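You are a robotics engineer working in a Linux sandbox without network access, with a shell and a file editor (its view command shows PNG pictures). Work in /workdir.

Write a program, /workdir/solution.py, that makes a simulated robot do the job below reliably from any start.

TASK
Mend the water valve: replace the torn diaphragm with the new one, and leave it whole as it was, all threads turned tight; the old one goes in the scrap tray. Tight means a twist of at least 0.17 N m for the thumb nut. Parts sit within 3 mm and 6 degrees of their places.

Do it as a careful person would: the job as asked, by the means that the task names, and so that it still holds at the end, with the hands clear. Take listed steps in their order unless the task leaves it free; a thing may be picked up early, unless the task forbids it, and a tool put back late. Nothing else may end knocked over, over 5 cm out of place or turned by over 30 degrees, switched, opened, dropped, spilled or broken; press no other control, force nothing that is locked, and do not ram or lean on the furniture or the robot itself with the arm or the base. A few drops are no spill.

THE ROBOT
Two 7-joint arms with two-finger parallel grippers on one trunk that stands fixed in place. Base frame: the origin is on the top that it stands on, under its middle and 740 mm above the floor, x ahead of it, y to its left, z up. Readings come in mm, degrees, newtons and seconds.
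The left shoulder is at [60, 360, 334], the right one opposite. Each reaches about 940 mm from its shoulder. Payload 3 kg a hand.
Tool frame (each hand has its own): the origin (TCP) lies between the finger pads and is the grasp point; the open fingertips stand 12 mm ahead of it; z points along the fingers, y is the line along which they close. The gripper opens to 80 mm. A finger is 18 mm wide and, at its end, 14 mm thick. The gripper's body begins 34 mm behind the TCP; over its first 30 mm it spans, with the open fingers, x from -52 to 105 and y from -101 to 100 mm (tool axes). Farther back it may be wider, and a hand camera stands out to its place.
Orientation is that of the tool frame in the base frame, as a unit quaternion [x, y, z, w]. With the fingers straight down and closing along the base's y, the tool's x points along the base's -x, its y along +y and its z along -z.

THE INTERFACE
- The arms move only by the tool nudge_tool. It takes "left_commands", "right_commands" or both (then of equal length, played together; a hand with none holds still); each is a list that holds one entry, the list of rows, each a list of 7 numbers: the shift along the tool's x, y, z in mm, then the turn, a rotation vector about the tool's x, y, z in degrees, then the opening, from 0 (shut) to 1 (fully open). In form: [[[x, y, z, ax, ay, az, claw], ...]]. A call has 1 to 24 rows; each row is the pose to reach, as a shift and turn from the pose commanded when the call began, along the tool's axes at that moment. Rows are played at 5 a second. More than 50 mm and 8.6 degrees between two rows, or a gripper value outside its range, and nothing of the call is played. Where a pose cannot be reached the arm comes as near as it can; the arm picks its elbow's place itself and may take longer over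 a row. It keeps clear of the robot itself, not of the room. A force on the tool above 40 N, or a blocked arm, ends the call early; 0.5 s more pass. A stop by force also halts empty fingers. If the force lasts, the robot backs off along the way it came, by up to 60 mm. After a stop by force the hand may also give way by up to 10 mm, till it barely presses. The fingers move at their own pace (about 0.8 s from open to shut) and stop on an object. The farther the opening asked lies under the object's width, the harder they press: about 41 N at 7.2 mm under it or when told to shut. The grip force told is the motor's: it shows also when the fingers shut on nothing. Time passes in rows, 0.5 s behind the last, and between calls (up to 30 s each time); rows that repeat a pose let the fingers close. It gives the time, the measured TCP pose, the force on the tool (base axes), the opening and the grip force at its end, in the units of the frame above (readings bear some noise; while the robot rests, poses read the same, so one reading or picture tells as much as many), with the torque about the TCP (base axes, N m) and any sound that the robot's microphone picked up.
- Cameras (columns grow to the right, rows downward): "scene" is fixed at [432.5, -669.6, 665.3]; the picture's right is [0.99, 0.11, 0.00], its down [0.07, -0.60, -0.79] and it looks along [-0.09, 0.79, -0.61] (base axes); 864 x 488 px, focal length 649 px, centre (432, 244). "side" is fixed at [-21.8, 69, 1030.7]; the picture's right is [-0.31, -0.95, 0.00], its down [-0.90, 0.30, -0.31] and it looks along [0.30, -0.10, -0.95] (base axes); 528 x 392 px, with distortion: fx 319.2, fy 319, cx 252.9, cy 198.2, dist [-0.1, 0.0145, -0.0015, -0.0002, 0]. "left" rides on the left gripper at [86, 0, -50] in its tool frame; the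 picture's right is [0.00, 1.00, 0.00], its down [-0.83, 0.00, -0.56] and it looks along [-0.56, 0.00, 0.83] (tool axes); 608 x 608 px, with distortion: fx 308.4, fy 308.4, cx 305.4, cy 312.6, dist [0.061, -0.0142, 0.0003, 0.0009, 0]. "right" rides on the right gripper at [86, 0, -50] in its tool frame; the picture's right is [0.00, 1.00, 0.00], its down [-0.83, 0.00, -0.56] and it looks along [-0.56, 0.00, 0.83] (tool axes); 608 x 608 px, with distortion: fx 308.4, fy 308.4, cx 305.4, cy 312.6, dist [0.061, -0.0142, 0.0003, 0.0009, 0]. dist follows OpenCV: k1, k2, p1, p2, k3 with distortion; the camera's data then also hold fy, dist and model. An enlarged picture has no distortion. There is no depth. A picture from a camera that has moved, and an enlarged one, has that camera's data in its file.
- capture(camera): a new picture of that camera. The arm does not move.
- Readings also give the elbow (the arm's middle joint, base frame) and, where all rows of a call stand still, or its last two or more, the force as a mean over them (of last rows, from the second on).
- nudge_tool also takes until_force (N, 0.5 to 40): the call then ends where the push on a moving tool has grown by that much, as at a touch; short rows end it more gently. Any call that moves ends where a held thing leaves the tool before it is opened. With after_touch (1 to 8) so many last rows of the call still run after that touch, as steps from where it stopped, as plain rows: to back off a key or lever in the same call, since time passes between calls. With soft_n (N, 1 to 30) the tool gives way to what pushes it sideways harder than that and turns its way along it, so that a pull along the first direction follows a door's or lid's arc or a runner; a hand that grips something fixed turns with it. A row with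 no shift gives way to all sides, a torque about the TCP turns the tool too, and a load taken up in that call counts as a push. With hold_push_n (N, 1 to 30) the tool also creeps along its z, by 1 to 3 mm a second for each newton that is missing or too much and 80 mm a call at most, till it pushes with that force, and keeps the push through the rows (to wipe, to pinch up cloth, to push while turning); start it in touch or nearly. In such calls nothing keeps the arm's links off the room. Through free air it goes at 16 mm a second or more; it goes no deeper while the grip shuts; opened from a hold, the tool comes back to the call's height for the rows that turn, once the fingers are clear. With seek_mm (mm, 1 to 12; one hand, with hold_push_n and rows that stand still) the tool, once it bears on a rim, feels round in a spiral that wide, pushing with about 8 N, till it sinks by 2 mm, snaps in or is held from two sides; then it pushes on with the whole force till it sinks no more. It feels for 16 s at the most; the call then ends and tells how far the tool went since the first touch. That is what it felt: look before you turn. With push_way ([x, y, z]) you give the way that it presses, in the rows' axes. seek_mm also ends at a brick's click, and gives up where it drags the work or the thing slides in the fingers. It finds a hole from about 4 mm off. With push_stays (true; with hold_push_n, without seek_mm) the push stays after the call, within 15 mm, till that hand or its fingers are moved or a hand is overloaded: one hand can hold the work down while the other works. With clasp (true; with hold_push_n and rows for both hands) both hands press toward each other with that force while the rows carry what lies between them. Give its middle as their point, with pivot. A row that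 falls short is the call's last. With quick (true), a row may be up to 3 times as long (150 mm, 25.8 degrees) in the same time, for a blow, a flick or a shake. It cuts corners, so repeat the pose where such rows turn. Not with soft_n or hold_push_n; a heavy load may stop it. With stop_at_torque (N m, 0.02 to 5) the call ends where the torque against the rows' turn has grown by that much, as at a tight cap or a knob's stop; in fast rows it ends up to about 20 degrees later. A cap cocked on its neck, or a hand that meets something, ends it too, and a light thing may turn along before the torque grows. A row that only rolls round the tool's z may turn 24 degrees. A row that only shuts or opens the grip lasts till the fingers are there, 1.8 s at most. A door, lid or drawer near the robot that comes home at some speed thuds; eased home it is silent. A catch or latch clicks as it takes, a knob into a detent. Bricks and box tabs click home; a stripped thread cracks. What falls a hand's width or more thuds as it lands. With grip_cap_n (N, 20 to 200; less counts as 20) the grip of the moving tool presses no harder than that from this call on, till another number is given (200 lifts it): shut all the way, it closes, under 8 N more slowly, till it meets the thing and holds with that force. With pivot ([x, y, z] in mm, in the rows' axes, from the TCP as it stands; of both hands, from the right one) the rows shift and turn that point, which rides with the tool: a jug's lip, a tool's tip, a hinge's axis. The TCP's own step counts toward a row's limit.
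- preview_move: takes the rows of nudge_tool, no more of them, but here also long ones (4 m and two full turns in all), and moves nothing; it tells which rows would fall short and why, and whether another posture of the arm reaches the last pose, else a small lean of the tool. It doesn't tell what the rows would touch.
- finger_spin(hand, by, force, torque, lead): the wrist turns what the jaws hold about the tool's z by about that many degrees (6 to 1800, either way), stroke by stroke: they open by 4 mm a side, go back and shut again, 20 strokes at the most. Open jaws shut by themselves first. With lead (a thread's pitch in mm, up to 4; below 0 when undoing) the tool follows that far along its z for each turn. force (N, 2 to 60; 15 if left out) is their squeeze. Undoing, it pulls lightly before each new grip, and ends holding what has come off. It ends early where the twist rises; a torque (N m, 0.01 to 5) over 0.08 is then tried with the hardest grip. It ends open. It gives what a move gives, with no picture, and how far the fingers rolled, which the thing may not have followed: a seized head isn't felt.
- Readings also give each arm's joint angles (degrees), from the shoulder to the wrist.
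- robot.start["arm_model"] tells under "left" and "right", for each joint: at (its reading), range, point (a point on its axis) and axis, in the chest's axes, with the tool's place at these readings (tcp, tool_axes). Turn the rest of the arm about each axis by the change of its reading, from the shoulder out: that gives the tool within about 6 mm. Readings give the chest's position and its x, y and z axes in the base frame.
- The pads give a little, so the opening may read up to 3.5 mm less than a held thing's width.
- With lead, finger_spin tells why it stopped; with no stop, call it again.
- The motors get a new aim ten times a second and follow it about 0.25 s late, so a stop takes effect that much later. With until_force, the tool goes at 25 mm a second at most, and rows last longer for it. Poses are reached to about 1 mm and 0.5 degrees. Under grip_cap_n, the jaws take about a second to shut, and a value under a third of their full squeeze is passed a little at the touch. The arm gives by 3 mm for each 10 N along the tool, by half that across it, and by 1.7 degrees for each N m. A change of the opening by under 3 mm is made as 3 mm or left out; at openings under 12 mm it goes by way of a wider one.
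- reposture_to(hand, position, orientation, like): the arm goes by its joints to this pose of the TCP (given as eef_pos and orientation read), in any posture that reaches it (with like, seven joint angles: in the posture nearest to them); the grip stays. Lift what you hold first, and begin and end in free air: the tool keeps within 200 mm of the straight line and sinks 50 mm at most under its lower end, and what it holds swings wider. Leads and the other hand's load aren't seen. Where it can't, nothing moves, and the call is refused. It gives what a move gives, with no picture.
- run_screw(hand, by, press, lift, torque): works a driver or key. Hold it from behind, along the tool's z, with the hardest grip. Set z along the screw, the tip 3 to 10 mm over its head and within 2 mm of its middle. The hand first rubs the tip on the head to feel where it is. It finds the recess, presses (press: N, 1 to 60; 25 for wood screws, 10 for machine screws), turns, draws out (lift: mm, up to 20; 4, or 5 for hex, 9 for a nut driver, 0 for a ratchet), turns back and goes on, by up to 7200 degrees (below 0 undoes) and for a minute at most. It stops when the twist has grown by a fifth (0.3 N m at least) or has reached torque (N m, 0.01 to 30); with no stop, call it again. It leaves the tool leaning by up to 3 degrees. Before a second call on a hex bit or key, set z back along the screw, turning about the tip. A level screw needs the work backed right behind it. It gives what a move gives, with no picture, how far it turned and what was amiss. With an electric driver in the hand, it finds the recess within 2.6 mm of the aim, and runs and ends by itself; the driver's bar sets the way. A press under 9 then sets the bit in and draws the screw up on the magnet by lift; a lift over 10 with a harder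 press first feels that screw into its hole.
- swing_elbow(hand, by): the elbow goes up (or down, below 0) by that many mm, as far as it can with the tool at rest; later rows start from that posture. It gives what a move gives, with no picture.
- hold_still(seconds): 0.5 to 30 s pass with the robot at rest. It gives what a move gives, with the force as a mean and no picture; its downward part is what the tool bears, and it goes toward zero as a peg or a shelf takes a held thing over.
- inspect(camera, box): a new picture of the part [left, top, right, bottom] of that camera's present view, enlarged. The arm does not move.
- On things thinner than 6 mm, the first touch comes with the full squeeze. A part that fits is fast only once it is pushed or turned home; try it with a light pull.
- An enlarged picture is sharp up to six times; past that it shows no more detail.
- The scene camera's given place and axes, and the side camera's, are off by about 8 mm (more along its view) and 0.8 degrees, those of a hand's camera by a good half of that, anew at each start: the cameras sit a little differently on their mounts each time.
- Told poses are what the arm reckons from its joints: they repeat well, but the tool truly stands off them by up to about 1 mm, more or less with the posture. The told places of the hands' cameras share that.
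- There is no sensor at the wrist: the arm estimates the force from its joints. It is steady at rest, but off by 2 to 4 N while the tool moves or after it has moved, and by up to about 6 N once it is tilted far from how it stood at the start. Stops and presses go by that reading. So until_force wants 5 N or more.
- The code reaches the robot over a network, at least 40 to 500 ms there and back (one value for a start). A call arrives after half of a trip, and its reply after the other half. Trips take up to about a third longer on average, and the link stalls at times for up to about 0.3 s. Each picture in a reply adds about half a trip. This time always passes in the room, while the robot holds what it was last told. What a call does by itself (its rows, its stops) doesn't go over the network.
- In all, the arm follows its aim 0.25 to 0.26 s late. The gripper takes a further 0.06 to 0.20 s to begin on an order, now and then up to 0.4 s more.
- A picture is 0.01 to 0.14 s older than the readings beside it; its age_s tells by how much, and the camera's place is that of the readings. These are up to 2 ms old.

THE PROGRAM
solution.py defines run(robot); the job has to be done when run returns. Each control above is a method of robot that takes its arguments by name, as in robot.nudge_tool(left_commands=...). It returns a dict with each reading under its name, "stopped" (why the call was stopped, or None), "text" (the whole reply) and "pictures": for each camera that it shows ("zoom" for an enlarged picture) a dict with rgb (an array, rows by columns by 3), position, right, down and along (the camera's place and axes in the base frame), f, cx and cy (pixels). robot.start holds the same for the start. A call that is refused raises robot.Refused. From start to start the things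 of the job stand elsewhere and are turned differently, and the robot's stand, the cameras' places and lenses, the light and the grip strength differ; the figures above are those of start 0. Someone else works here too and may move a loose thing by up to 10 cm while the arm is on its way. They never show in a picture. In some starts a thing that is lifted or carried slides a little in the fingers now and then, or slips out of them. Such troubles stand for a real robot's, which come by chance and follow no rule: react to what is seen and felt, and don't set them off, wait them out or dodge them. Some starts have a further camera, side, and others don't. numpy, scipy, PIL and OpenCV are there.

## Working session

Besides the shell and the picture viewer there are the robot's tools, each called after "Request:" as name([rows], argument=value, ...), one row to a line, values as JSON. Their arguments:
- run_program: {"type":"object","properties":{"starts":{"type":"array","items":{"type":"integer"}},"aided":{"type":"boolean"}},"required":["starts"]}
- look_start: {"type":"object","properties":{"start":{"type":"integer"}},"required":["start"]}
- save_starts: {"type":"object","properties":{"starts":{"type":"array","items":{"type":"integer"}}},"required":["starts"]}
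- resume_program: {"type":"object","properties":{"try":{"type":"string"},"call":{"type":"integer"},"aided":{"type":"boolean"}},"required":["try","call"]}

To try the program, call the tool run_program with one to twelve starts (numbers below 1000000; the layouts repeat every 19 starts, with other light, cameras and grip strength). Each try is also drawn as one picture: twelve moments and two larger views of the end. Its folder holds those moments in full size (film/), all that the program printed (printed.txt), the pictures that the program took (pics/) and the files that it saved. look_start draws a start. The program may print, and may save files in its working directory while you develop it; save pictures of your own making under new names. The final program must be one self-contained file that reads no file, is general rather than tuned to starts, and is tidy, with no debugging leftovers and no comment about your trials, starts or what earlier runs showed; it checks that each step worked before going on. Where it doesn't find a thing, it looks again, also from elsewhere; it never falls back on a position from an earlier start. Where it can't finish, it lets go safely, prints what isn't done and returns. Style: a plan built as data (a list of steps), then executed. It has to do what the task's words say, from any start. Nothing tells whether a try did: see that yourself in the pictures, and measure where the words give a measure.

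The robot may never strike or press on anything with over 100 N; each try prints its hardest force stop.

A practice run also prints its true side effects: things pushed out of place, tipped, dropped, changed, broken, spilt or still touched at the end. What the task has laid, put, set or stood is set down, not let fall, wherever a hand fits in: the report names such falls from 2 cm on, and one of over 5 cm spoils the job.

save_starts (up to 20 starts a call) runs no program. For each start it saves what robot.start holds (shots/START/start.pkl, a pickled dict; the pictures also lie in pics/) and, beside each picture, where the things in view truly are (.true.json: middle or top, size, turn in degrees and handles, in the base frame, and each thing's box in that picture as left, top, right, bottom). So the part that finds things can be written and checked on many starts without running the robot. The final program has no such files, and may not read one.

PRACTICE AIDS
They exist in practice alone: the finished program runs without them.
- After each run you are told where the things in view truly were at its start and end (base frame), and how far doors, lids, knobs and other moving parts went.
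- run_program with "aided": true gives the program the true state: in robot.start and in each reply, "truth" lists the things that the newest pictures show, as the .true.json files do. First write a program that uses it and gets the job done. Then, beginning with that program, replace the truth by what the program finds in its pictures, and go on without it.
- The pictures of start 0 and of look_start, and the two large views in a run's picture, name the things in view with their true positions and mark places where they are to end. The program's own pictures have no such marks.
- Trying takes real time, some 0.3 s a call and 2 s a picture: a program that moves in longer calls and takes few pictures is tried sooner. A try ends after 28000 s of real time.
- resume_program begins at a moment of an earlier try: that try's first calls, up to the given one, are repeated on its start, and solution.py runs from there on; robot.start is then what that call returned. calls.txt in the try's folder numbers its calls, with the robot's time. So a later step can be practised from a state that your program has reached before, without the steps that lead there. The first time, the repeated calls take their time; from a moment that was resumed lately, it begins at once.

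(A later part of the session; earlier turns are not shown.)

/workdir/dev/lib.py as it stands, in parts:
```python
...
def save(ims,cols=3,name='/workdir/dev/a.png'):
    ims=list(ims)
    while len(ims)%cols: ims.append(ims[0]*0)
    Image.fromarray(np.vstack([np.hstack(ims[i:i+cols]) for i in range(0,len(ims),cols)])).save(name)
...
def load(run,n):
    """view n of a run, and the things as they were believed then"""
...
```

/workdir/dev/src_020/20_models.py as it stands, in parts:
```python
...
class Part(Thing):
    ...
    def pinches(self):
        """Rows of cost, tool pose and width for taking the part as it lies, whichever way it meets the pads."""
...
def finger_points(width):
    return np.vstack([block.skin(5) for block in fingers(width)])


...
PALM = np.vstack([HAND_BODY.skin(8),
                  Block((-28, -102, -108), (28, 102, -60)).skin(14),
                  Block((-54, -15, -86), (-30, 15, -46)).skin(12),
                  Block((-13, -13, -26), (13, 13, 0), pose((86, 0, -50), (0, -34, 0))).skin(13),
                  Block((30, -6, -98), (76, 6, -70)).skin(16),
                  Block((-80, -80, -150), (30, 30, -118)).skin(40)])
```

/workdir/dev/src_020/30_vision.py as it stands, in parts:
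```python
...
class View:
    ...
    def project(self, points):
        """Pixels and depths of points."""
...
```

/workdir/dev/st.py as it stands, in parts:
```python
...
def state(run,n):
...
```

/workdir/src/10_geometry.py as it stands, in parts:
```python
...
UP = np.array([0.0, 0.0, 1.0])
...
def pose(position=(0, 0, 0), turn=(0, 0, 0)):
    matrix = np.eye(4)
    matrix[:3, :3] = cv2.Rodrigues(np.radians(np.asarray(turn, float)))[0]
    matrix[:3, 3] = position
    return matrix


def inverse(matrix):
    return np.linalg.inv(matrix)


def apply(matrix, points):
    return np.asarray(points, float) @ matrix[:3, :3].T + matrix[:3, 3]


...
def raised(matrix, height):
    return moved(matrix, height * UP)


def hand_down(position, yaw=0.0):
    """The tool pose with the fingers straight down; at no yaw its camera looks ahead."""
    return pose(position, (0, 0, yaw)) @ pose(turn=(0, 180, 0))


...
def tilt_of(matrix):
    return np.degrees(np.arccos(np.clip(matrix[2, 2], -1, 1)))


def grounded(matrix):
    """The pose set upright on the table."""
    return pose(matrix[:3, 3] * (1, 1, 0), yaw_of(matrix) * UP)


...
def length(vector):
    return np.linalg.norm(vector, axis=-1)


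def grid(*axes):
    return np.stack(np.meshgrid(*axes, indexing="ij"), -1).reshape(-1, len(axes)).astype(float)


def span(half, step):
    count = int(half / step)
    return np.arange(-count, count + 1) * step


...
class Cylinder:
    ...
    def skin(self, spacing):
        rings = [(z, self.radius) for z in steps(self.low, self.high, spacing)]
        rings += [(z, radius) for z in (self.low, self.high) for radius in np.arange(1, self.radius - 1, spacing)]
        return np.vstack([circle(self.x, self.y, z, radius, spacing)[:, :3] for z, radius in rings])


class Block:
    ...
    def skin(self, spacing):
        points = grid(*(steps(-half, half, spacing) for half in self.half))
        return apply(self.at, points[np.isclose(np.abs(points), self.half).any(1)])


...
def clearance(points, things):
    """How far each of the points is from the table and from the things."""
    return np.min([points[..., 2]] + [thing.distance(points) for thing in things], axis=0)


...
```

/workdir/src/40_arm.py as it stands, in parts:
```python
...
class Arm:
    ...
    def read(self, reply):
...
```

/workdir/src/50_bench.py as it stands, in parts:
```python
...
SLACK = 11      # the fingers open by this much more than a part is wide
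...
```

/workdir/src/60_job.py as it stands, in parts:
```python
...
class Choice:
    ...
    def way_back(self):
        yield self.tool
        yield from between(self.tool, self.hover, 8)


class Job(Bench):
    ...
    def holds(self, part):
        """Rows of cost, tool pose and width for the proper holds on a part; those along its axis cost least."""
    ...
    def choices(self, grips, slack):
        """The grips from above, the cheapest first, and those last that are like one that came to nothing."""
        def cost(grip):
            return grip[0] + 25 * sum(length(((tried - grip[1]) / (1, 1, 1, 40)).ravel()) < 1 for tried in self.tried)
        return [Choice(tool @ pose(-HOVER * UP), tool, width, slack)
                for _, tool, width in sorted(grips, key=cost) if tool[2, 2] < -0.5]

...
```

View /workdir/dev/a.png

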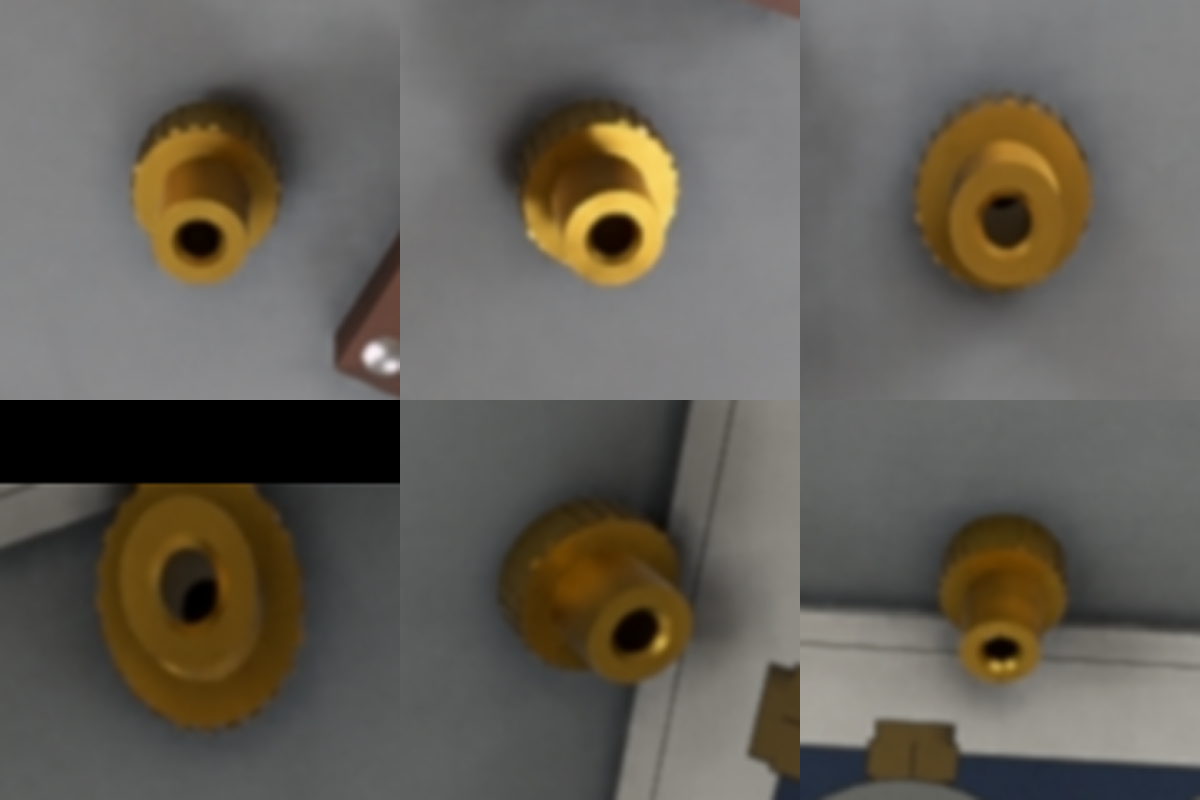

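Request:
run_program(starts=[177,178,179,180,181,182,183,184,185,186,187,188])

```text
start 177: the program ran to its end; ended at 1060 s after 521 calls; force stops 0; side effects: none; picture: runs/023_start177/film.png
truly, at the start (base frame, mm): new diaphragm middle [377.0, 75.0, 8.0], turned 13.0 degrees; push plate middle [280.0, -101.0, 70.0], turned -90.0 degrees; valve cover middle [280.0, -101.0, 65.0], turned -90.0 degrees; thumb nut middle [280.0, -49.0, 67.0], turned -90.0 degrees; thumb nut middle [280.0, -153.0, 66.0], turned -90.0 degrees; cal scrap top [346.0, -333.0, 4.0], turned -87.0 degrees; leaflet middle [627.0, -137.0, 133.0], turned -92.0 degrees; scrap tray middle [346.0, -333.0, 11.0], turned -87.0 degrees; water valve body middle [280.0, -100.0, 35.0], turned -90.0 degrees
truly, at the end (base frame, mm): new diaphragm middle [279.0, -99.0, 50.0], turned -166.0 degrees; push plate middle [280.0, -98.0, 70.0], turned -80.0 degrees; valve cover middle [280.0, -99.0, 65.0], turned -90.0 degrees; thumb nut middle [280.0, -47.0, 66.0], turned -31.0 degrees; thumb nut middle [280.0, -151.0, 67.0], turned 83.0 degrees; torn diaphragm middle [348.0, -333.0, 12.0], turned -83.0 degrees; cal scrap top [347.0, -334.0, 4.0], turned -87.0 degrees

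start 178: the program ran to its end; ended at 996 s after 530 calls; force stops 0; side effects: none; picture: runs/023_start178/film.png
truly, at the start (base frame, mm): new diaphragm middle [375.0, 160.0, 8.0], turned -87.0 degrees; valve cover middle [280.0, -51.0, 65.0], turned -90.0 degrees; thumb nut middle [280.0, 1.0, 67.0], turned -90.0 degrees; thumb nut middle [280.0, -103.0, 66.0], turned -90.0 degrees; cal scrap top [250.0, -309.0, 4.0], turned -91.0 degrees; leaflet middle [563.0, -42.0, 133.0], turned -100.0 degrees; water valve body middle [280.0, -50.0, 35.0], turned -90.0 degrees
truly, at the end (base frame, mm): new diaphragm middle [280.0, -51.0, 50.0], turned -87.0 degrees; push plate middle [280.0, -51.0, 70.0], turned -91.0 degrees; valve cover middle [281.0, -50.0, 65.0], turned -90.0 degrees; thumb nut middle [280.0, 1.0, 67.0], turned 172.0 degrees; thumb nut middle [280.0, -103.0, 66.0], turned 104.0 degrees; torn diaphragm middle [253.0, -309.0, 12.0], turned -92.0 degrees; cal scrap top [250.0, -310.0, 4.0], turned -91.0 degrees

start 179: the program ran to its end; ended at 400 s after 164 calls; force stops 0; side effects: none; picture: runs/023_start179/film.png
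truly, at the start (base frame, mm): new diaphragm middle [327.0, 279.0, 8.0], turned -45.0 degrees; push plate middle [280.0, 99.0, 70.0], turned -90.0 degrees; valve cover middle [280.0, 99.0, 65.0], turned -90.0 degrees; thumb nut middle [280.0, 151.0, 67.0], turned -90.0 degrees; thumb nut middle [280.0, 47.0, 66.0], turned -90.0 degrees; cal scrap top [182.0, -178.0, 4.0], turned -115.0 degrees; leaflet middle [603.0, 23.0, 133.0], turned -96.0 degrees
truly, at the end (base frame, mm): new diaphragm middle [327.0, 279.0, 8.0], turned -45.0 degrees; push plate middle [280.0, 102.0, 70.0], turned -90.0 degrees; valve cover middle [280.0, 101.0, 65.0], turned -90.0 degrees; thumb nut middle [311.0, 139.0, 18.0], turned -19.0 degrees; thumb nut middle [279.0, -36.0, 14.0], turned -131.0 degrees; cal scrap top [182.0, -178.0, 4.0], turned -115.0 degrees

start 180: the program ran to its end; ended at 1114 s after 544 calls; force stops 0; side effects: none; picture: runs/023_start180/film.png
truly, at the start (base frame, mm): new diaphragm middle [114.0, 102.0, 8.0], turned 137.0 degrees; push plate middle [280.0, -1.0, 70.0], turned -90.0 degrees; valve cover middle [280.0, -1.0, 65.0], turned -90.0 degrees; thumb nut middle [280.0, 51.0, 67.0], turned -90.0 degrees; thumb nut middle [280.0, -53.0, 66.0], turned -90.0 degrees; cal scrap top [180.0, -189.0, 4.0], turned -112.0 degrees; leaflet middle [541.0, 8.0, 133.0], turned -77.0 degrees
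truly, at the end (base frame, mm): new diaphragm middle [280.0, -1.0, 50.0], turned -44.0 degrees; push plate middle [280.0, -1.0, 70.0], turned -91.0 degrees; valve cover middle [280.0, -1.0, 65.0], turned -90.0 degrees; thumb nut middle [280.0, 50.0, 67.0], turned -111.0 degrees; thumb nut middle [280.0, -54.0, 66.0], turned 74.0 degrees; torn diaphragm middle [181.0, -189.0, 12.0], turned -82.0 degrees; cal scrap top [181.0, -189.0, 4.0], turned -112.0 degrees

start 181: the program ran to its end; ended at 1148 s after 586 calls; force stops 0; side effects: none; picture: runs/023_start181/film.png
truly, at the start (base frame, mm): new diaphragm middle [70.0, 139.0, 8.0], turned 53.0 degrees; push plate middle [280.0, -1.0, 70.0], turned -90.0 degrees; valve cover middle [280.0, -1.0, 65.0], turned -90.0 degrees; thumb nut middle [280.0, 51.0, 67.0], turned -90.0 degrees; thumb nut middle [280.0, -53.0, 66.0], turned -90.0 degrees; cal scrap top [243.0, -272.0, 4.0], turned -105.0 degrees; leaflet middle [543.0, 30.0, 133.0], turned -107.0 degrees; scrap tray middle [243.0, -272.0, 11.0], turned -105.0 degrees; water valve body middle [280.0, 0.0, 35.0], turned -90.0 degrees
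truly, at the end (base frame, mm): new diaphragm middle [281.0, -2.0, 50.0], turned 134.0 degrees; push plate middle [281.0, -2.0, 70.0], turned -90.0 degrees; valve cover middle [281.0, -2.0, 65.0], turned -90.0 degrees; thumb nut middle [280.0, 51.0, 67.0], turned 136.0 degrees; thumb nut middle [280.0, -53.0, 66.0], turned 87.0 degrees; torn diaphragm middle [243.0, -272.0, 12.0], turned -89.0 degrees; cal scrap top [243.0, -273.0, 4.0], turned -105.0 degrees

start 182: the program ran to its end; ended at 994 s after 519 calls; force stops 0; side effects: none; picture: runs/023_start182/film.png
truly, at the start (base frame, mm): new diaphragm middle [85.0, 126.0, 8.0], turned 40.0 degrees; push plate middle [230.0, 49.0, 70.0], turned -90.0 degrees; valve cover middle [230.0, 49.0, 65.0], turned -90.0 degrees; thumb nut middle [230.0, 101.0, 67.0], turned -90.0 degrees; thumb nut middle [230.0, -3.0, 66.0], turned -90.0 degrees; cal scrap top [257.0, -247.0, 4.0], turned -61.0 degrees; leaflet middle [558.0, 6.0, 133.0], turned -82.0 degrees; scrap tray middle [257.0, -247.0, 11.0], turned -61.0 degrees
truly, at the end (base frame, mm): new diaphragm middle [230.0, 48.0, 50.0], turned -160.0 degrees; push plate middle [230.0, 47.0, 70.0], turned -90.0 degrees; valve cover middle [230.0, 48.0, 65.0], turned -90.0 degrees; thumb nut middle [230.0, 101.0, 67.0], turned -49.0 degrees; thumb nut middle [230.0, -3.0, 66.0], turned 83.0 degrees; torn diaphragm middle [257.0, -247.0, 12.0], turned -91.0 degrees; cal scrap top [257.0, -247.0, 4.0], turned -61.0 degrees

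start 183: the program ran to its end; ended at 1168 s after 648 calls; force stops 0; side effects: none; picture: runs/023_start183/film.png
truly, at the start (base frame, mm): new diaphragm middle [304.0, 180.0, 8.0], turned 120.0 degrees; push plate middle [280.0, -51.0, 70.0], turned -90.0 degrees; valve cover middle [280.0, -51.0, 65.0], turned -90.0 degrees; thumb nut middle [280.0, 1.0, 67.0], turned -90.0 degrees; thumb nut middle [280.0, -103.0, 66.0], turned -90.0 degrees; cal scrap top [213.0, -289.0, 4.0], turned -104.0 degrees; leaflet middle [516.0, -167.0, 133.0], turned -109.0 degrees; water valve body middle [280.0, -50.0, 35.0], turned -90.0 degrees; scrap tray middle [213.0, -289.0, 11.0], turned -104.0 degrees
truly, at the end (base frame, mm): new diaphragm middle [281.0, -52.0, 50.0], turned 119.0 degrees; push plate middle [280.0, -52.0, 70.0], turned -90.0 degrees; valve cover middle [280.0, -52.0, 65.0], turned -90.0 degrees; thumb nut middle [280.0, 0.0, 67.0], turned 165.0 degrees; thumb nut middle [280.0, -104.0, 66.0], turned 102.0 degrees; torn diaphragm middle [215.0, -284.0, 12.0], turned -83.0 degrees; cal scrap top [213.0, -289.0, 4.0], turned -104.0 degrees

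start 184: the program ran to its end; ended at 1023 s after 532 calls; force stops 0; side effects: none; picture: runs/023_start184/film.png
truly, at the start (base frame, mm): new diaphragm middle [136.0, -42.0, 8.0], turned -135.0 degrees; valve cover middle [280.0, -51.0, 65.0], turned -90.0 degrees; thumb nut middle [280.0, 1.0, 67.0], turned -90.0 degrees; thumb nut middle [280.0, -103.0, 66.0], turned -90.0 degrees; cal scrap top [324.0, -292.0, 4.0], turned -62.0 degrees; leaflet middle [540.0, 50.0, 133.0], turned -94.0 degrees; scrap tray middle [324.0, -292.0, 11.0], turned -62.0 degrees
truly, at the end (base frame, mm): new diaphragm middle [280.0, -52.0, 50.0], turned -105.0 degrees; push plate middle [280.0, -52.0, 70.0], turned -90.0 degrees; valve cover middle [280.0, -52.0, 65.0], turned -91.0 degrees; thumb nut middle [280.0, 1.0, 67.0], turned 168.0 degrees; thumb nut middle [280.0, -103.0, 66.0], turned 96.0 degrees; torn diaphragm middle [325.0, -293.0, 12.0], turned -91.0 degrees; cal scrap top [324.0, -292.0, 4.0], turned -62.0 degrees

start 185: the program ran to its end; ended at 989 s after 524 calls; force stops 0; side effects: none; picture: runs/023_start185/film.png
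truly, at the start (base frame, mm): new diaphragm middle [282.0, 280.0, 8.0], turned -30.0 degrees; push plate middle [280.0, -1.0, 70.0], turned -90.0 degrees; valve cover middle [280.0, -1.0, 65.0], turned -90.0 degrees; thumb nut middle [280.0, 51.0, 67.0], turned -90.0 degrees; thumb nut middle [280.0, -53.0, 66.0], turned -90.0 degrees; leaflet middle [551.0, -55.0, 133.0], turned -102.0 degrees; water valve body middle [280.0, 0.0, 35.0], turned -90.0 degrees; scrap tray middle [262.0, -253.0, 11.0], turned -67.0 degrees
truly, at the end (base frame, mm): new diaphragm middle [280.0, -1.0, 50.0], turned -30.0 degrees; push plate middle [280.0, -1.0, 70.0], turned -91.0 degrees; valve cover middle [280.0, 0.0, 65.0], turned -90.0 degrees; thumb nut middle [280.0, 51.0, 67.0], turned -111.0 degrees; thumb nut middle [280.0, -53.0, 66.0], turned 80.0 degrees; torn diaphragm middle [264.0, -253.0, 12.0], turned -82.0 degrees; cal scrap top [262.0, -253.0, 4.0], turned -67.0 degrees

start 186: the program ran to its end; ended at 961 s after 513 calls; force stops 0; side effects: none; picture: runs/023_start186/film.png
truly, at the start (base frame, mm): new diaphragm middle [359.0, 115.0, 8.0], turned 126.0 degrees; push plate middle [280.0, -51.0, 70.0], turned -90.0 degrees; valve cover middle [280.0, -51.0, 65.0], turned -90.0 degrees; thumb nut middle [280.0, 1.0, 67.0], turned -90.0 degrees; thumb nut middle [280.0, -103.0, 66.0], turned -90.0 degrees; cal scrap top [332.0, -261.0, 4.0], turned -77.0 degrees; leaflet middle [554.0, -113.0, 133.0], turned -85.0 degrees; scrap tray middle [332.0, -261.0, 11.0], turned -77.0 degrees; water valve body middle [280.0, -50.0, 35.0], turned -90.0 degrees
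truly, at the end (base frame, mm): new diaphragm middle [280.0, -52.0, 50.0], turned -53.0 degrees; push plate middle [280.0, -52.0, 70.0], turned -99.0 degrees; valve cover middle [280.0, -52.0, 65.0], turned -90.0 degrees; thumb nut middle [280.0, 0.0, 67.0], turned -176.0 degrees; thumb nut middle [279.0, -104.0, 66.0], turned 82.0 degrees; torn diaphragm middle [332.0, -262.0, 12.0], turned -94.0 degrees; cal scrap top [332.0, -261.0, 4.0], turned -77.0 degrees

start 187: the program ran to its end; ended at 1066 s after 537 calls; force stops 0; side effects: none; picture: runs/023_start187/film.png
truly, at the start (base frame, mm): new diaphragm middle [271.0, 179.0, 8.0], turned -108.0 degrees; push plate middle [280.0, -1.0, 70.0], turned -90.0 degrees; valve cover middle [280.0, -1.0, 65.0], turned -90.0 degrees; thumb nut middle [280.0, 51.0, 67.0], turned -90.0 degrees; thumb nut middle [280.0, -53.0, 66.0], turned -90.0 degrees; cal scrap top [378.0, -268.0, 4.0], turned -106.0 degrees; leaflet middle [590.0, 104.0, 133.0], turned -97.0 degrees; scrap tray middle [378.0, -268.0, 11.0], turned -106.0 degrees; water valve body middle [280.0, 0.0, 35.0], turned -90.0 degrees
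truly, at the end (base frame, mm): new diaphragm middle [279.0, -1.0, 50.0], turned -109.0 degrees; push plate middle [279.0, -1.0, 70.0], turned -104.0 degrees; valve cover middle [280.0, -1.0, 65.0], turned -90.0 degrees; thumb nut middle [280.0, 51.0, 67.0], turned -120.0 degrees; thumb nut middle [280.0, -53.0, 66.0], turned 73.0 degrees; torn diaphragm middle [380.0, -268.0, 12.0], turned -90.0 degrees; cal scrap top [378.0, -268.0, 4.0], turned -106.0 degrees

start 188: the program ran to its end; ended at 932 s after 515 calls; force stops 0; side effects: none; picture: runs/023_start188/film.png
truly, at the start (base frame, mm): new diaphragm middle [103.0, -23.0, 8.0], turned 102.0 degrees; push plate middle [280.0, -51.0, 70.0], turned -90.0 degrees; valve cover middle [280.0, -51.0, 65.0], turned -90.0 degrees; thumb nut middle [280.0, 1.0, 67.0], turned -90.0 degrees; thumb nut middle [280.0, -103.0, 66.0], turned -90.0 degrees; cal scrap top [376.0, -255.0, 4.0], turned -74.0 degrees; leaflet middle [466.0, 61.0, 133.0], turned -86.0 degrees; scrap tray middle [376.0, -255.0, 11.0], turned -74.0 degrees; water valve body middle [280.0, -50.0, 35.0], turned -90.0 degrees
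truly, at the end (base frame, mm): new diaphragm middle [280.0, -48.0, 50.0], turned -124.0 degrees; push plate middle [280.0, -47.0, 70.0], turned -91.0 degrees; valve cover middle [280.0, -48.0, 65.0], turned -90.0 degrees; thumb nut middle [280.0, 3.0, 66.0], turned 157.0 degrees; thumb nut middle [280.0, -101.0, 67.0], turned 10.0 degrees; torn diaphragm middle [378.0, -256.0, 12.0], turned -85.0 degrees; cal scrap top [376.0, -256.0, 4.0], turned -74.0 degrees
```

```bash
cd /workdir; cp -r src dev/src_023; dev/ev 023 '*' 200 | grep -v "^END\|is mended"; dev/pv 023_start179 134 170 200; ls runs/023_start179/pics | grep png | sort -n | tail -8
```

```text
--- 023_start177
--- 023_start178
--- 023_start179
set aside second nut: the second nut slipped out of the fingers
SCAN second nut|[147, 150, 153]|[320, 157, 20]|130| -> [311 140 19] tilt 83 merit 0.72 truth None (26s)
Stopped: there is no room to grip the second nut 
--- 023_start180
--- 023_start181
fit new diaphragm: the new diaphragm slipped out of the fingers
SCAN new diaphragm|[254, 257, 260]|[221, 74, 20]|130| -> [202 86 15] tilt 14 merit 0.84 truth None (26s)
--- 023_start182
--- 023_start183
set aside cover: the cover slipped out of the fingers
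SCAN cover|[169, 172, 175]|[350, -1, 20]|130| -> [411 12 20] tilt 144 merit 0.60 truth None (42s)
SCAN cover|[179, 182, 185]|[411, 12, 20]|25| -> [411 13 21] tilt 143 merit 0.81 truth None (33s)
set aside cover: the fingers missed the cover
set aside cover: the cover is not where it was
SCAN cover|[209, 212, 215]|[411, 13, 20]|130| -> [411 -24 21] tilt 148 merit 0.82 truth None (42s)
SCAN cover|[237, 240, 243]|[491, 271, 20]|130| -> [531 284 18] tilt 0 merit 0.88 truth None (28s)
--- 023_start184
--- 023_start185
--- 023_start186
--- 023_start187
--- 023_start188
 #134 r -> [279.6 153.2 81.2] yaw -112.8 lean 0.2 w 22.7 q [57 26 10 125 -9 30 -174]
 #135 r {'until_force': 8} -> [279.4 153.1 87.7] yaw -112.8 lean 0.2 w 22.7 q [56 25 10 125 -9 30 -174]
 see#136 valve body*: [279.69 100.96 46.46] [-1.02 -0.02 -0.29] moved [ 0.14 0.75 -0.11] sup 0.80 view 0.62
 see#137 second nut: [279.92 153.04 63.95] [-0.88 -0.14 -0.45] moved [-0.03 0.67 -0.43] sup 0.84 view 0.88
== STEP 8 set aside second nut call 137 t 317.6 wall 481
 see#138 second nut: [279.89 153.41 64.1 ] [-0.68 -0. -0.45] moved [-0.03 0.37 0.14] sup 0.85 view 0.87
 #140 r -> [319.6 157.0 83.3] yaw -144.6 lean 0.3 w 0.0 q [60 28 4 121 -3 32 -150] row 6  the held thing left the tool;
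set aside second nut: the second nut slipped out of the fingers
 #141 r -> [319.5 156.9 83.1] yaw -144.6 lean 0.3 w 0.0 q [60 28 4 121 -3 32 -150]
 #142 r -> [319.5 156.9 83.1] yaw -144.6 lean 0.3 w 11.0 q [60 28 4 121 -3 32 -150]
 #143 r -> [319.7 157.3 123.6] yaw -144.6 lean 0.2 w 11.0 q [59 23 5 121 -3 36 -150]
 #146 r -> [319.7 156.9 199.8] yaw -151.5 lean 0.0 w 11.0 q [58 15 5 120 -2 45 -144]
 #149 r -> [321.3 157.2 199.7] yaw 108.2 lean 0.3 w 11.0 q [70 15 -7 120 3 46 -47]
 #152 r -> [319.3 157.3 200.1] yaw 7.9 lean 0.1 w 11.0 q [82 16 -19 120 7 46 51]
 see#153 second nut: [313.75 128.99 -0.04] [-0. 0. -0.] moved [ -6.48 -28.13 -0.04] sup 0.21 view 0.69
 see#153 second nut: [288.44 150.01 57.12] [ 2.47 -0.66 -0.3 ] moved [ 8.49 -3.16 -0.71] sup 0.06 view 1.00
SCAN second nut|[147 150 153]|[320 157.0 20.0]|130| -> [311. 140. 19.] tilt 83
 #156 r -> [280.6 -0.8 345.2] yaw 103.6 lean 0.5 w 11.0 q [81 -24 -20 140 -10 63 -37]
 #157 repos r -> [449.5 -410.1 345.0] yaw 37.9 lean 0.2 w 11.0 q [-7 -28 -1 145 0 63 -45] 
 #158 repos r -> [120 -730.1 345.0] yaw -35.6 lean 0.1 w 11.0 q [-81 -31 0 147 0 64 -45] 
 #159 repos l -> [450.3 409.5 345.0] yaw -37.6 lean 0.1 w 80.0 q [-7 -28 0 145 0 63 -45] 
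 #160 repos l -> [279.7 -0.2 344.8] yaw -103.6 lean 0.2 w 80.0 q [59 -22 0 140 0 62 -45] 
Stopped: there is no room to grip the second nut. Not done: set aside second nut; set aside cover; set aside push plate; scrap torn diaphragm; fit new diaphragm; fit push plate; fit cover; fit first n
== STEP 9 free fingers call 160 t 380.8 wall 575
== STEP 10 withdraw call 160 t 380.8 wall 575
 #162 l -> [280.2 -0.1 344.9] yaw -103.5 lean 0.3 w 80.0 q [59 -22 0 140 0 63 -45]
 #163 repos l -> [450.2 410.1 345.3] yaw -37.6 lean 0.1 w 80.0 q [-6 -28 -1 145 0 63 -44] 
 #164 repos l -> [119.8 730.1 344.8] yaw 35.7 lean 0.3 w 80.0 q [-81 -31 0 147 0 64 -45] 
END call 164 t 399.9 wall 585
131_zoom.png
132_zoom.png
170_zoom.png
171_zoom.png
172_zoom.png
182_zoom.png
185_zoom.png
189_zoom.png
```

View /workdir/runs/023_start179/film.png

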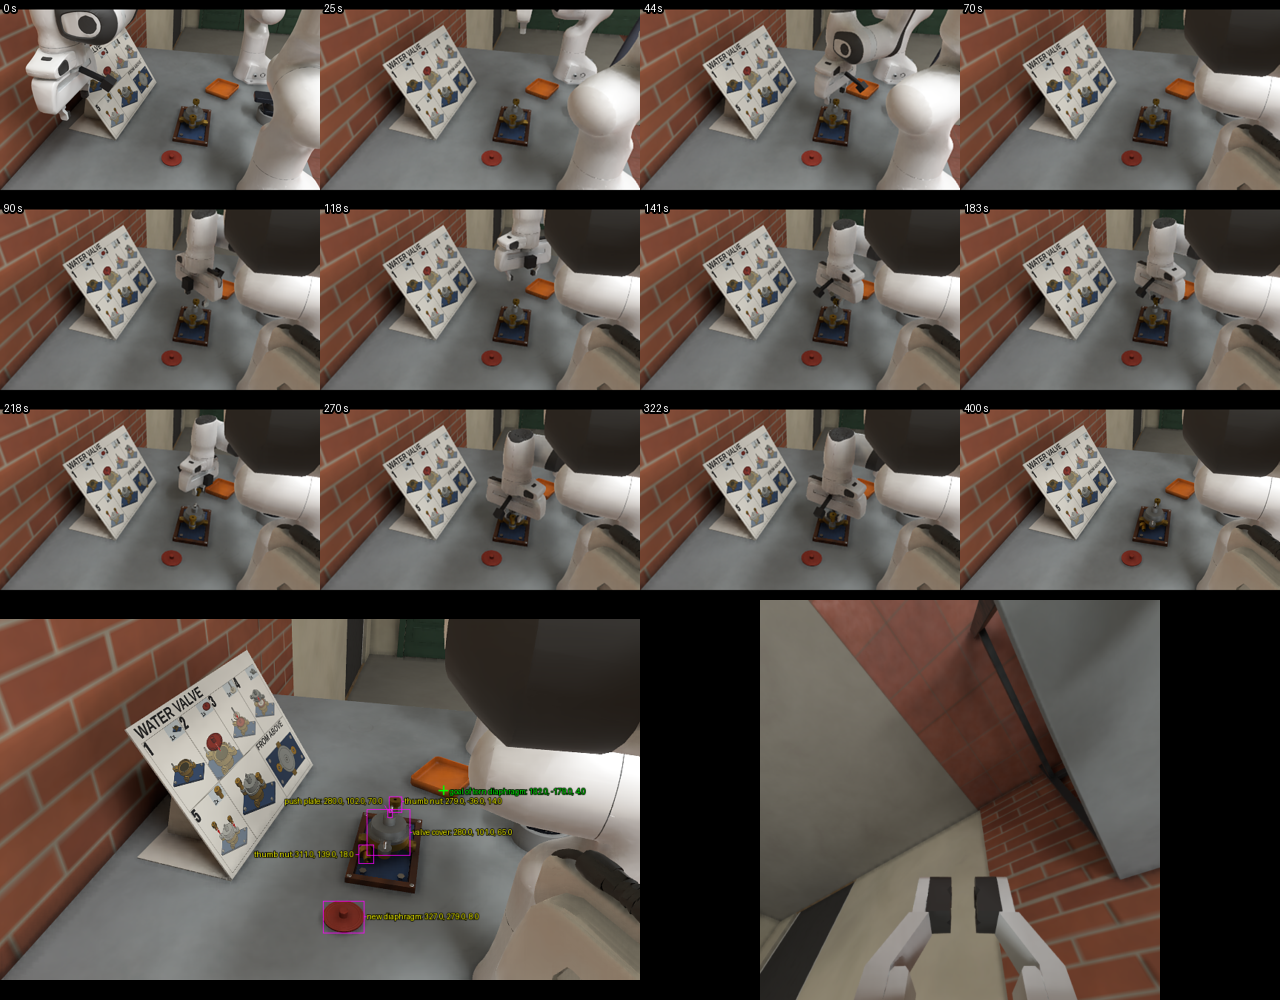

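```bash
cd /workdir; cat > dev/t.py <<'EOF'
exec(open('/workdir/dev/lib.py').read())
ims=[]
for run,ns,c in (('023_start179',(147,150,153),(305,135,19)),):
    for n in ns:
        v,T=load(run,n); x,y=v.project(np.array([c],float))[0][0].astype(int)
        im=np.clip(v.image*1.4,0,255).astype(np.uint8); im=np.pad(im,((130,130),(130,130),(0,0)))
        ims.append(cv2.resize(im[y:y+260,x:x+260],(520,520),interpolation=cv2.INTER_CUBIC))
save(ims)
EOF
python dev/t.py; cat dev/st.py; cat dev/mock.py | head -60
```

```text
"""a Job as it stood at view n of a run"""
exec(open('/workdir/dev/mock.py').read().split("if __name__")[0])
import re
def state(run,n):
    global M,OUT,L
    E=pickle.load(open(f'/workdir/runs/{run}/views.pkl','rb')); e=[e for e in E if e['n']<=n][-1]
    M=Mock(int(run.split('start')[1])%19); OUT=[]; L={}; j=Job(M)
    for t in j.things: t.pose,t.sure,t.seated=e['things'][t.name]
    for l in open(f'/workdir/runs/{run}/printed.txt'):
        m=re.match(r'\s+#(\d+) .* q (\[[^]]*\])',l)
        if m and int(m[1])<=n: q=eval(m[2])
    a=j.arm=j.arms[e['arm']]; M.put(a.name,e['pose'] if e['n']==n else a.tool_at(np.array(q,float))); M.r[a.name+'_joint angles']=q; M.r[a.name+'_width']=e['width']; a.read(dict(M.r,stopped=None))
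    N={t.name:t for t in j.things}
    if e['load'] and e['n']==n: a.take(N[e['load']]); a.opening=0; M.w=e['width']+1
    return j,N
exec(open('/workdir/dev/lib.py').read())
def layout(s):
    d={}
    for f in glob.glob(f'/workdir/shots/{s}/pics/*.true.json'):
        for t in json.load(open(f))['things']: d[t['name']]=t
    return {'valve body':pose(d['valve cover']['centre'][:2]+[46.5]),'new diaphragm':pose(d['new diaphragm']['centre'][:2]+[0]),
      'scrap tray':pose(d['cal scrap']['top'][:2]+[0],(0,0,d['cal scrap']['yaw'])),'leaflet':pose(d['leaflet']['centre'][:2]+[0],(0,0,d['leaflet']['yaw']))}
class Mock:
    class Refused(Exception): pass
    def __init__(s,k):
        s.start=pickle.load(open(f'/workdir/shots/{k}/start.pkl','rb')); s.r=dict(s.start); s.k={h:Arm(s,h) for h in('left','right')}; s.rows=0; s.calls=0; s.w=24
    def put(s,h,T):
        global JOINT_MARGINS
        m=JOINT_MARGINS; JOINT_MARGINS=m*0; q=s.k[h].posture(T); JOINT_MARGINS=m
        if q is None: print('   !! unreachable',h,ps(T))
        else: s.r[h+'_joint angles']=q
        s.k[h].pose=T; s.r[h+'_eef_pos']=T[:3,3]; s.r[h+'_orientation']=Rotation.from_matrix(T[:3,:3]).as_quat(); s.calls+=1
    def nudge_tool(s,left_commands=None,right_commands=None,**kw):
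        h='left' if left_commands else 'right'; rows=np.array((left_commands or right_commands)[0]); assert len(rows)<=24,len(rows)
        P=[pose()]+[pose(r[:3],r[3:6]) for r in rows]
        for a,b in zip(P,P[1:]):
            d=inverse(a)@b; t=turn_of(d); assert length(d[:3,3])<50 and (length(t)<8.6 or length(t[:2])<.01 and abs(t[2])<24),(d,t)
        s.rows+=len(rows); s.put(h,s.k[h].pose@P[-1]); s.r[h+'_width']=max(rows[-1,6]*80,s.w-1); s.r['stopped']='t' if 'stop_at_torque' in kw else None
        return dict(s.r)
    def finger_spin(s,**kw): return dict(s.r,stopped='rose to the torque')
    def preview_move(s,**kw): return {'text':'every row is in reach'}
    def reposture_to(s,hand,position,orientation,like):
        s.put(hand,pose(position,Rotation.from_quat(orientation).as_rotvec(degrees=True))); s.rows+=12; return dict(s.r)
import types
Arm.view=lambda a,*x:types.SimpleNamespace(pose=a.pose@a.mount,told=a.pose)
def find(j,thing,*a,**k):
    if not list(thing.members)[0].sure and thing.name in L: j.note(thing,Sighting(L.pop(thing.name)),0)
    elif isinstance(thing,Part) and thing is not j.arm.load:
        if thing.pose[2,3]<0: thing.pose=raised(thing.pose,8)
        elif length(j.offset(thing)[:2,3])<1 and j.offset(thing)[2,3]<thing.thread-2 and j.offset(thing)[2,3]>thing.thread-4: thing.pose=j.body.pose@pose(thing.seat+thing.thread*UP)
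    return True
Bench.find=find; Bench.gauge=lambda j,p:None
g0=Job.grip
def grip(j,part,width):
    M.w=width

    g0(j,part,width)
Job.grip=grip
r0=Arm.roll
def roll(a,angle,*x):
    J_=JJ[0]
    d=min(J_.things[2].distance(apply(a.pose@pose(turn=t*UP),PALM)).min() for t in np.linspace(0,angle,15)) if J_.things[2].sure else min(LF.distance(apply(a.pose@pose(turn=t*UP),PALM)).min() for t in np.linspace(0,angle,15))
    D.append(d); return r0(a,angle,*x)
Arm.roll=roll
i0=Job.__init__
def init(j,r): i0(j,r); JJ[:]=[j]
Job.__init__=init; JJ=[]
a0=Job.approach
def approach(j,part,ch):
    t=time.time(); c=a0(j,part,ch)
    OUT.append(f"{part.name[:5]}:"+('NONE' if c is None else f"{j.arm.name[0]}({c.tool[0,3]:.0f},{c.tool[1,3]:.0f})y{yaw_of(c.tool@hand_down((0,0,0))):.0f}"+(f" LEAN{180-tilt_of(c.tool):.0f}" if tilt_of(c.tool)<178 else ''))+(f' SLOW{time.time()-t:.0f}' if time.time()-t>2 else ''))
    return c
Job.approach=approach
if __name__=='__main__':
  for k in map(int,sys.argv[1:]):
```

View /workdir/dev/a.png

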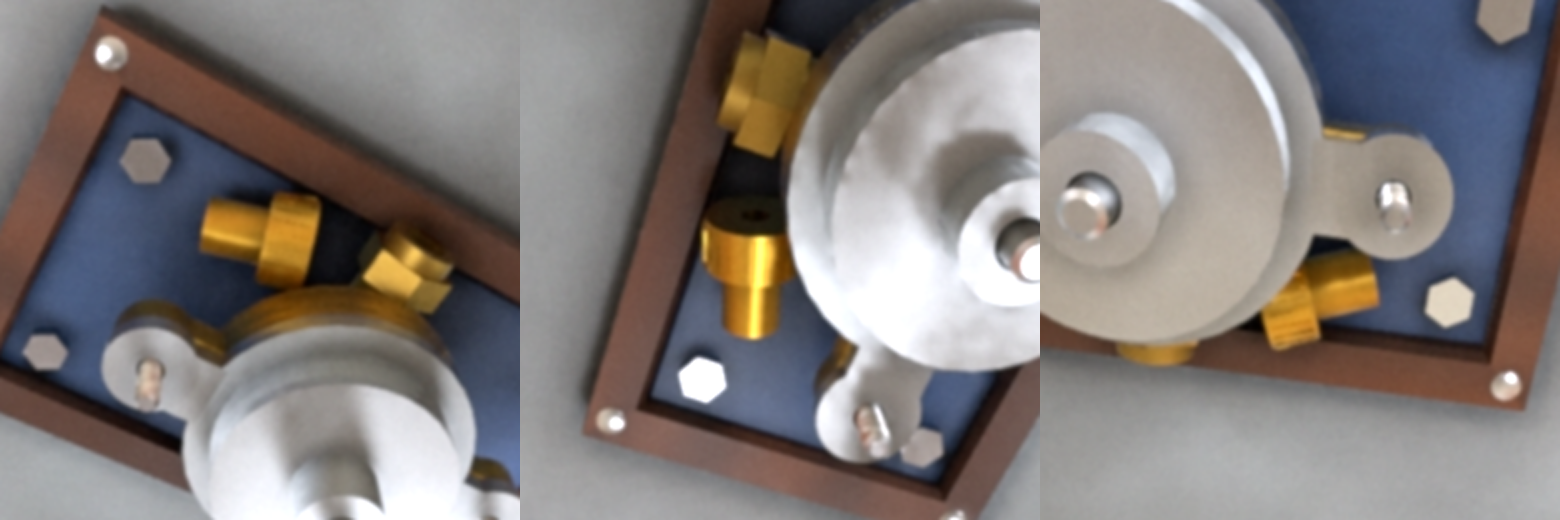

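```bash
cd /workdir; cat > dev/wedge.py <<'EOF'
exec(open('/workdir/dev/st.py').read())
j,N=state('023_start179',153); nut=N['second nut']; nut.sure=True; nut.seated=False
B=grounded(j.body.pose)
def poses(n,seed=0):
    rng=np.random.default_rng(seed); out=[]
    while len(out)<n:
        tilt=rng.choice([75,83,90,90,0,180]); R=pose(turn=rng.uniform(0,360)*UP)@pose(turn=(tilt,0,0))
        at=pose(apply(B,(rng.uniform(0,42),rng.uniform(10,82),0)))@R@pose(-nut.middle)
        at=raised(at,7.6-apply(at,nut.skin)[:,2].min())
        if clearance(apply(at,nut.skin),j.others(nut)).min()>-1.6: out.append(at)
    return out
def room(tool,opening,margin,room=leeway,fm=1.5):
    tips, palm, others = apply(tool, finger_points(opening)), apply(tool, PALM), j.others(nut)
    return not (tips[:, 2].min() < 1.5 or palm[:, 2].min() < 5 or room(tips, others, fm) < 0 or room(palm, others, margin) < 0)
def first(choices,fm=1.5):
    for c in choices:
        if all(room(s,c.opening,4,fm=fm) for s in c.way_back()) and room(c.hover,c.opening,4,headroom,fm): return c
def desc(at):
    c=apply(inverse(B)@at,nut.middle); return f'({c[0]:.0f},{c[1]:.0f}) tilt {tilt_of(at):.0f} head-> {np.degrees(np.arctan2(at[1,2],at[0,2])):.0f}'
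if __name__=='__main__':
    P=poses(120)[int(sys.argv[1])::2]; bad=[]; k=[0,0,0]
    for at in P:
        nut.pose=at
        i=0 if first(j.choices(j.holds(nut),SLACK)) else 1 if first(j.choices(nut.pinches(),SLACK//2)) else 2
        k[i]+=1
        if i==2: bad.append(at); print(desc(at),flush=True)
    print(k); pickle.dump(bad,open(f'/workdir/dev/bad{sys.argv[1]}.pkl','wb'))
EOF
export OMP_NUM_THREADS=1; (timeout 560 python dev/wedge.py 0 > /tmp/w0 2>&1 &  timeout 560 python dev/wedge.py 1 > /tmp/w1 2>&1; wait); cat /tmp/w0 /tmp/w1
```

```text
(2,11) tilt 180 head-> 7
(29,38) tilt 90 head-> 144
(29,34) tilt 90 head-> -59
(7,52) tilt 180 head-> -151
(27,36) tilt 90 head-> -130
(26,40) tilt 83 head-> -50
(20,44) tilt 83 head-> -147
(16,46) tilt 180 head-> 24
(3,11) tilt 90 head-> -130
(9,52) tilt 180 head-> 150
[26, 24, 10]
(40,19) tilt 90 head-> 163
(3,15) tilt 90 head-> -44
(20,40) tilt 0 head-> 0
(3,12) tilt 0 head-> 0
(12,43) tilt 90 head-> 108
[18, 37, 5]
```

```bash
cd /workdir; cat > dev/wedge2.py <<'EOF'
exec(open('/workdir/dev/wedge.py').read().split("if __name__")[0])
def pinches(self,yaws,leans,rolls,asides,backs,extra):
    points = apply(self.pose, self.skin)
    for solid, yaw, lean, roll in itertools.product(self.solids, yaws, leans, rolls):
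        middle = apply(self.pose, (solid.x, solid.y, (solid.low + solid.high) / 2))
        base=hand_down(middle, yaw) @ pose(turn=(roll, lean, 0))
        if base[2,2]>-.5: continue
        loc=apply(inverse(base),points)
        for aside, back in grid(asides, backs):
            x, y, z = (loc-(aside,0,-back)).T
            passed, pressed = y[(np.abs(x) < 10) & (z < 13)], y[(np.abs(x) < 9) & (np.abs(z) < 9)]
            if len(pressed) and z.min() > -30 and np.ptp(passed) < min(np.ptp(pressed) + extra, 72):
                width = round(np.ptp(passed))
                cost = abs(lean) / 2 + abs(roll)+ back ** 2 / 4 + 3 * abs(aside) + abs(width - self.hold[1])
                yield cost, base @ pose((aside, passed.min() + width / 2, -back)), width
V={'m.5s3':((range(0,360,15),span(50,10),[0],(0,-6,6),(0,4,7,10),2),3,.5),
   'roll':((range(0,360,15),span(50,10),span(45,15),(0,-6,6),(0,4,7,10),2),5,1.5),
   'roll m.5s3':((range(0,360,15),span(50,10),span(45,15),(0,-6,6),(0,4,7,10),2),3,.5)}
for at in pickle.load(open(f'/workdir/dev/bad{sys.argv[1]}.pkl','rb')):
    if length(apply(inverse(B)@at,nut.middle)[:2])<26: continue
    nut.pose=at; out=[]
    for k,(a,slack,fm) in V.items():
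        t=time.time(); c=first(j.choices(pinches(nut,*a),slack),fm)
        out.append(f"{k}: {'-' if c is None else f'w{c.width} lean{180-tilt_of(c.tool):.0f} y_z{c.tool[2,1]:.2f}'} {time.time()-t:.0f}s")
    print(desc(at),' | '.join(out),flush=True)
EOF
export OMP_NUM_THREADS=1; (timeout 560 python dev/wedge2.py 0 > /tmp/w0 2>&1 &  timeout 560 python dev/wedge2.py 1 > /tmp/w1 2>&1; wait); cat /tmp/w0 /tmp/w1
```

```text
(29,38) tilt 90 head-> 144 m.5s3: w30 lean20 y_z0.00 5s | roll: - 13s | roll m.5s3: w30 lean20 y_z0.00 10s
(29,34) tilt 90 head-> -59 m.5s3: - 5s | roll: - 12s | roll m.5s3: - 13s
(7,52) tilt 180 head-> -151 m.5s3: w23 lean50 y_z0.00 3s | roll: - 10s | roll m.5s3: w24 lean34 y_z-0.25 4s
(27,36) tilt 90 head-> -130 m.5s3: w24 lean20 y_z0.00 2s | roll: - 13s | roll m.5s3: w24 lean20 y_z0.00 4s
(26,40) tilt 83 head-> -50 m.5s3: w30 lean10 y_z0.00 3s | roll: - 12s | roll m.5s3: w30 lean10 y_z0.00 5s
(20,44) tilt 83 head-> -147 m.5s3: w24 lean20 y_z0.00 1s | roll: w16 lean18 y_z-0.26 11s | roll m.5s3: w24 lean20 y_z0.00 2s
(16,46) tilt 180 head-> 24 m.5s3: - 4s | roll: - 10s | roll m.5s3: - 10s
(9,52) tilt 180 head-> 150 m.5s3: - 4s | roll: - 10s | roll m.5s3: w24 lean25 y_z0.25 6s
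(40,19) tilt 90 head-> 163 m.5s3: - 5s | roll: - 13s | roll m.5s3: - 14s
(20,40) tilt 0 head-> 0 m.5s3: w23 lean20 y_z0.00 5s | roll: - 18s | roll m.5s3: w23 lean20 y_z0.00 12s
(12,43) tilt 90 head-> 108 m.5s3: w22 lean40 y_z0.00 5s | roll: - 13s | roll m.5s3: w22 lean40 y_z0.00 10s
```

```bash
cd /workdir; cat > dev/wedge2.py <<'EOF'
exec(open('/workdir/dev/wedge.py').read().split("if __name__")[0])
def pinches(self,yaws,leans,rolls,asides,backs,extra):
    points = apply(self.pose, np.vstack([s.skin(2) for s in self.solids]))
    for solid, yaw, lean, roll in itertools.product(self.solids, yaws, leans, rolls):
        middle = apply(self.pose, (solid.x, solid.y, (solid.low + solid.high) / 2))
        base=hand_down(middle, yaw) @ pose(turn=(roll, lean, 0))
        if base[2,2]>-.5: continue
        loc=apply(inverse(base),points)
        for aside, back in grid(asides, backs):
            x, y, z = (loc-(aside,0,-back)).T
            passed, pressed = y[(np.abs(x) < 10) & (z < 13)], y[(np.abs(x) < 7) & (np.abs(z) < 9)]
            if len(pressed) and z.min() > -30 and np.ptp(passed) < min(np.ptp(pressed) + extra, 72):
                width = round(np.ptp(passed))
                cost = abs(lean) / 2 + abs(roll)+ back ** 2 / 4 + 3 * abs(aside) + abs(width - self.hold[1])
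                T=base @ pose((aside, passed.min() + width / 2, -back)); I[id(T)]=(aside,back,T)
                yield cost, T, width
I={}
V={'aside':((range(0,360,15),span(50,10),[0],span(18,3),(0,4,7,10),2),5,1.5),
   'aside+back':((range(0,360,15),span(50,10),[0],span(18,3),(0,4,7,10,13,16),2),5,1.5),
   'aside m1s4':((range(0,360,15),span(50,10),[0],span(18,3),(0,4,7,10,13,16),2),4,1)}
bad=pickle.load(open(f'/workdir/dev/bad{sys.argv[1]}.pkl','rb'))
if sys.argv[1]=='1': bad.append(pickle.load(open('/workdir/runs/023_start179/state9.pkl','rb'))['things']['second nut'][0])
for at in bad:
    if length(apply(inverse(B)@at,nut.middle)[:2])<26: continue
    nut.pose=at; out=[]
    for k,(a,slack,fm) in V.items():
        t=time.time(); c=first(j.choices(pinches(nut,*a),slack),fm)
        out.append(f"{k}: {'-' if c is None else f'w{c.width} lean{180-tilt_of(c.tool):.0f} a{I[id(c.tool)][0]:.0f} b{I[id(c.tool)][1]:.0f} ax{abs(c.tool[:3,1]@at[:3,2]):.2f}'} {time.time()-t:.0f}s")
    print(desc(at),' | '.join(out),flush=True)
EOF
export OMP_NUM_THREADS=1; (timeout 560 python dev/wedge2.py 0 > /tmp/w0 2>&1 &  timeout 560 python dev/wedge2.py 1 > /tmp/w1 2>&1; wait); cat /tmp/w0 /tmp/w1
```

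```text
(29,38) tilt 90 head-> 144 aside: w29 lean10 a-12 b10 ax0.99 12s | aside+back: w29 lean10 a-12 b10 ax0.99 14s | aside m1s4: w30 lean10 a-9 b10 ax0.99 12s
(29,34) tilt 90 head-> -59 aside: w30 lean10 a-12 b10 ax0.97 13s | aside+back: w30 lean10 a-12 b10 ax0.97 13s | aside m1s4: w30 lean10 a-12 b10 ax0.97 15s
(7,52) tilt 180 head-> -151 aside: w24 lean20 a-12 b0 ax0.00 7s | aside+back: w24 lean20 a-12 b0 ax0.00 8s | aside m1s4: w24 lean30 a-9 b0 ax0.00 7s
(27,36) tilt 90 head-> -130 aside: w17 lean0 a-9 b7 ax0.34 8s | aside+back: w17 lean0 a-9 b7 ax0.34 8s | aside m1s4: w17 lean0 a-9 b7 ax0.34 8s
(26,40) tilt 83 head-> -50 aside: w29 lean10 a-9 b10 ax0.98 12s | aside+back: w29 lean10 a-9 b10 ax0.98 12s | aside m1s4: w30 lean20 a3 b10 ax0.98 9s
(20,44) tilt 83 head-> -147 aside: w24 lean40 a3 b7 ax0.05 7s | aside+back: w24 lean40 a3 b7 ax0.05 7s | aside m1s4: w15 lean10 a-3 b4 ax0.05 3s
(16,46) tilt 180 head-> 24 aside: w24 lean30 a-12 b4 ax0.00 9s | aside+back: w24 lean30 a-12 b4 ax0.00 10s | aside m1s4: w24 lean20 a-12 b0 ax0.00 7s
(9,52) tilt 180 head-> 150 aside: w24 lean20 a-12 b0 ax0.00 7s | aside+back: w24 lean20 a-12 b0 ax0.00 8s | aside m1s4: w24 lean30 a-9 b0 ax0.00 7s
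(40,19) tilt 90 head-> 163 aside: - 14s | aside+back: w30 lean40 a-6 b16 ax0.97 19s | aside m1s4: w30 lean30 a-12 b13 ax0.97 17s
(20,40) tilt 0 head-> 0 aside: w24 lean10 a-12 b0 ax0.00 8s | aside+back: w24 lean10 a-12 b0 ax0.00 9s | aside m1s4: w24 lean10 a-12 b0 ax0.00 10s
(12,43) tilt 90 head-> 108 aside: w15 lean10 a-15 b7 ax0.89 14s | aside+back: w15 lean10 a-15 b7 ax0.89 14s | aside m1s4: w15 lean10 a-15 b7 ax0.89 15s
(31,39) tilt 83 head-> -72 aside: w34 lean10 a-12 b10 ax0.89 14s | aside+back: w34 lean30 a0 b13 ax0.89 13s | aside m1s4: w34 lean10 a-6 b10 ax0.89 11s
```

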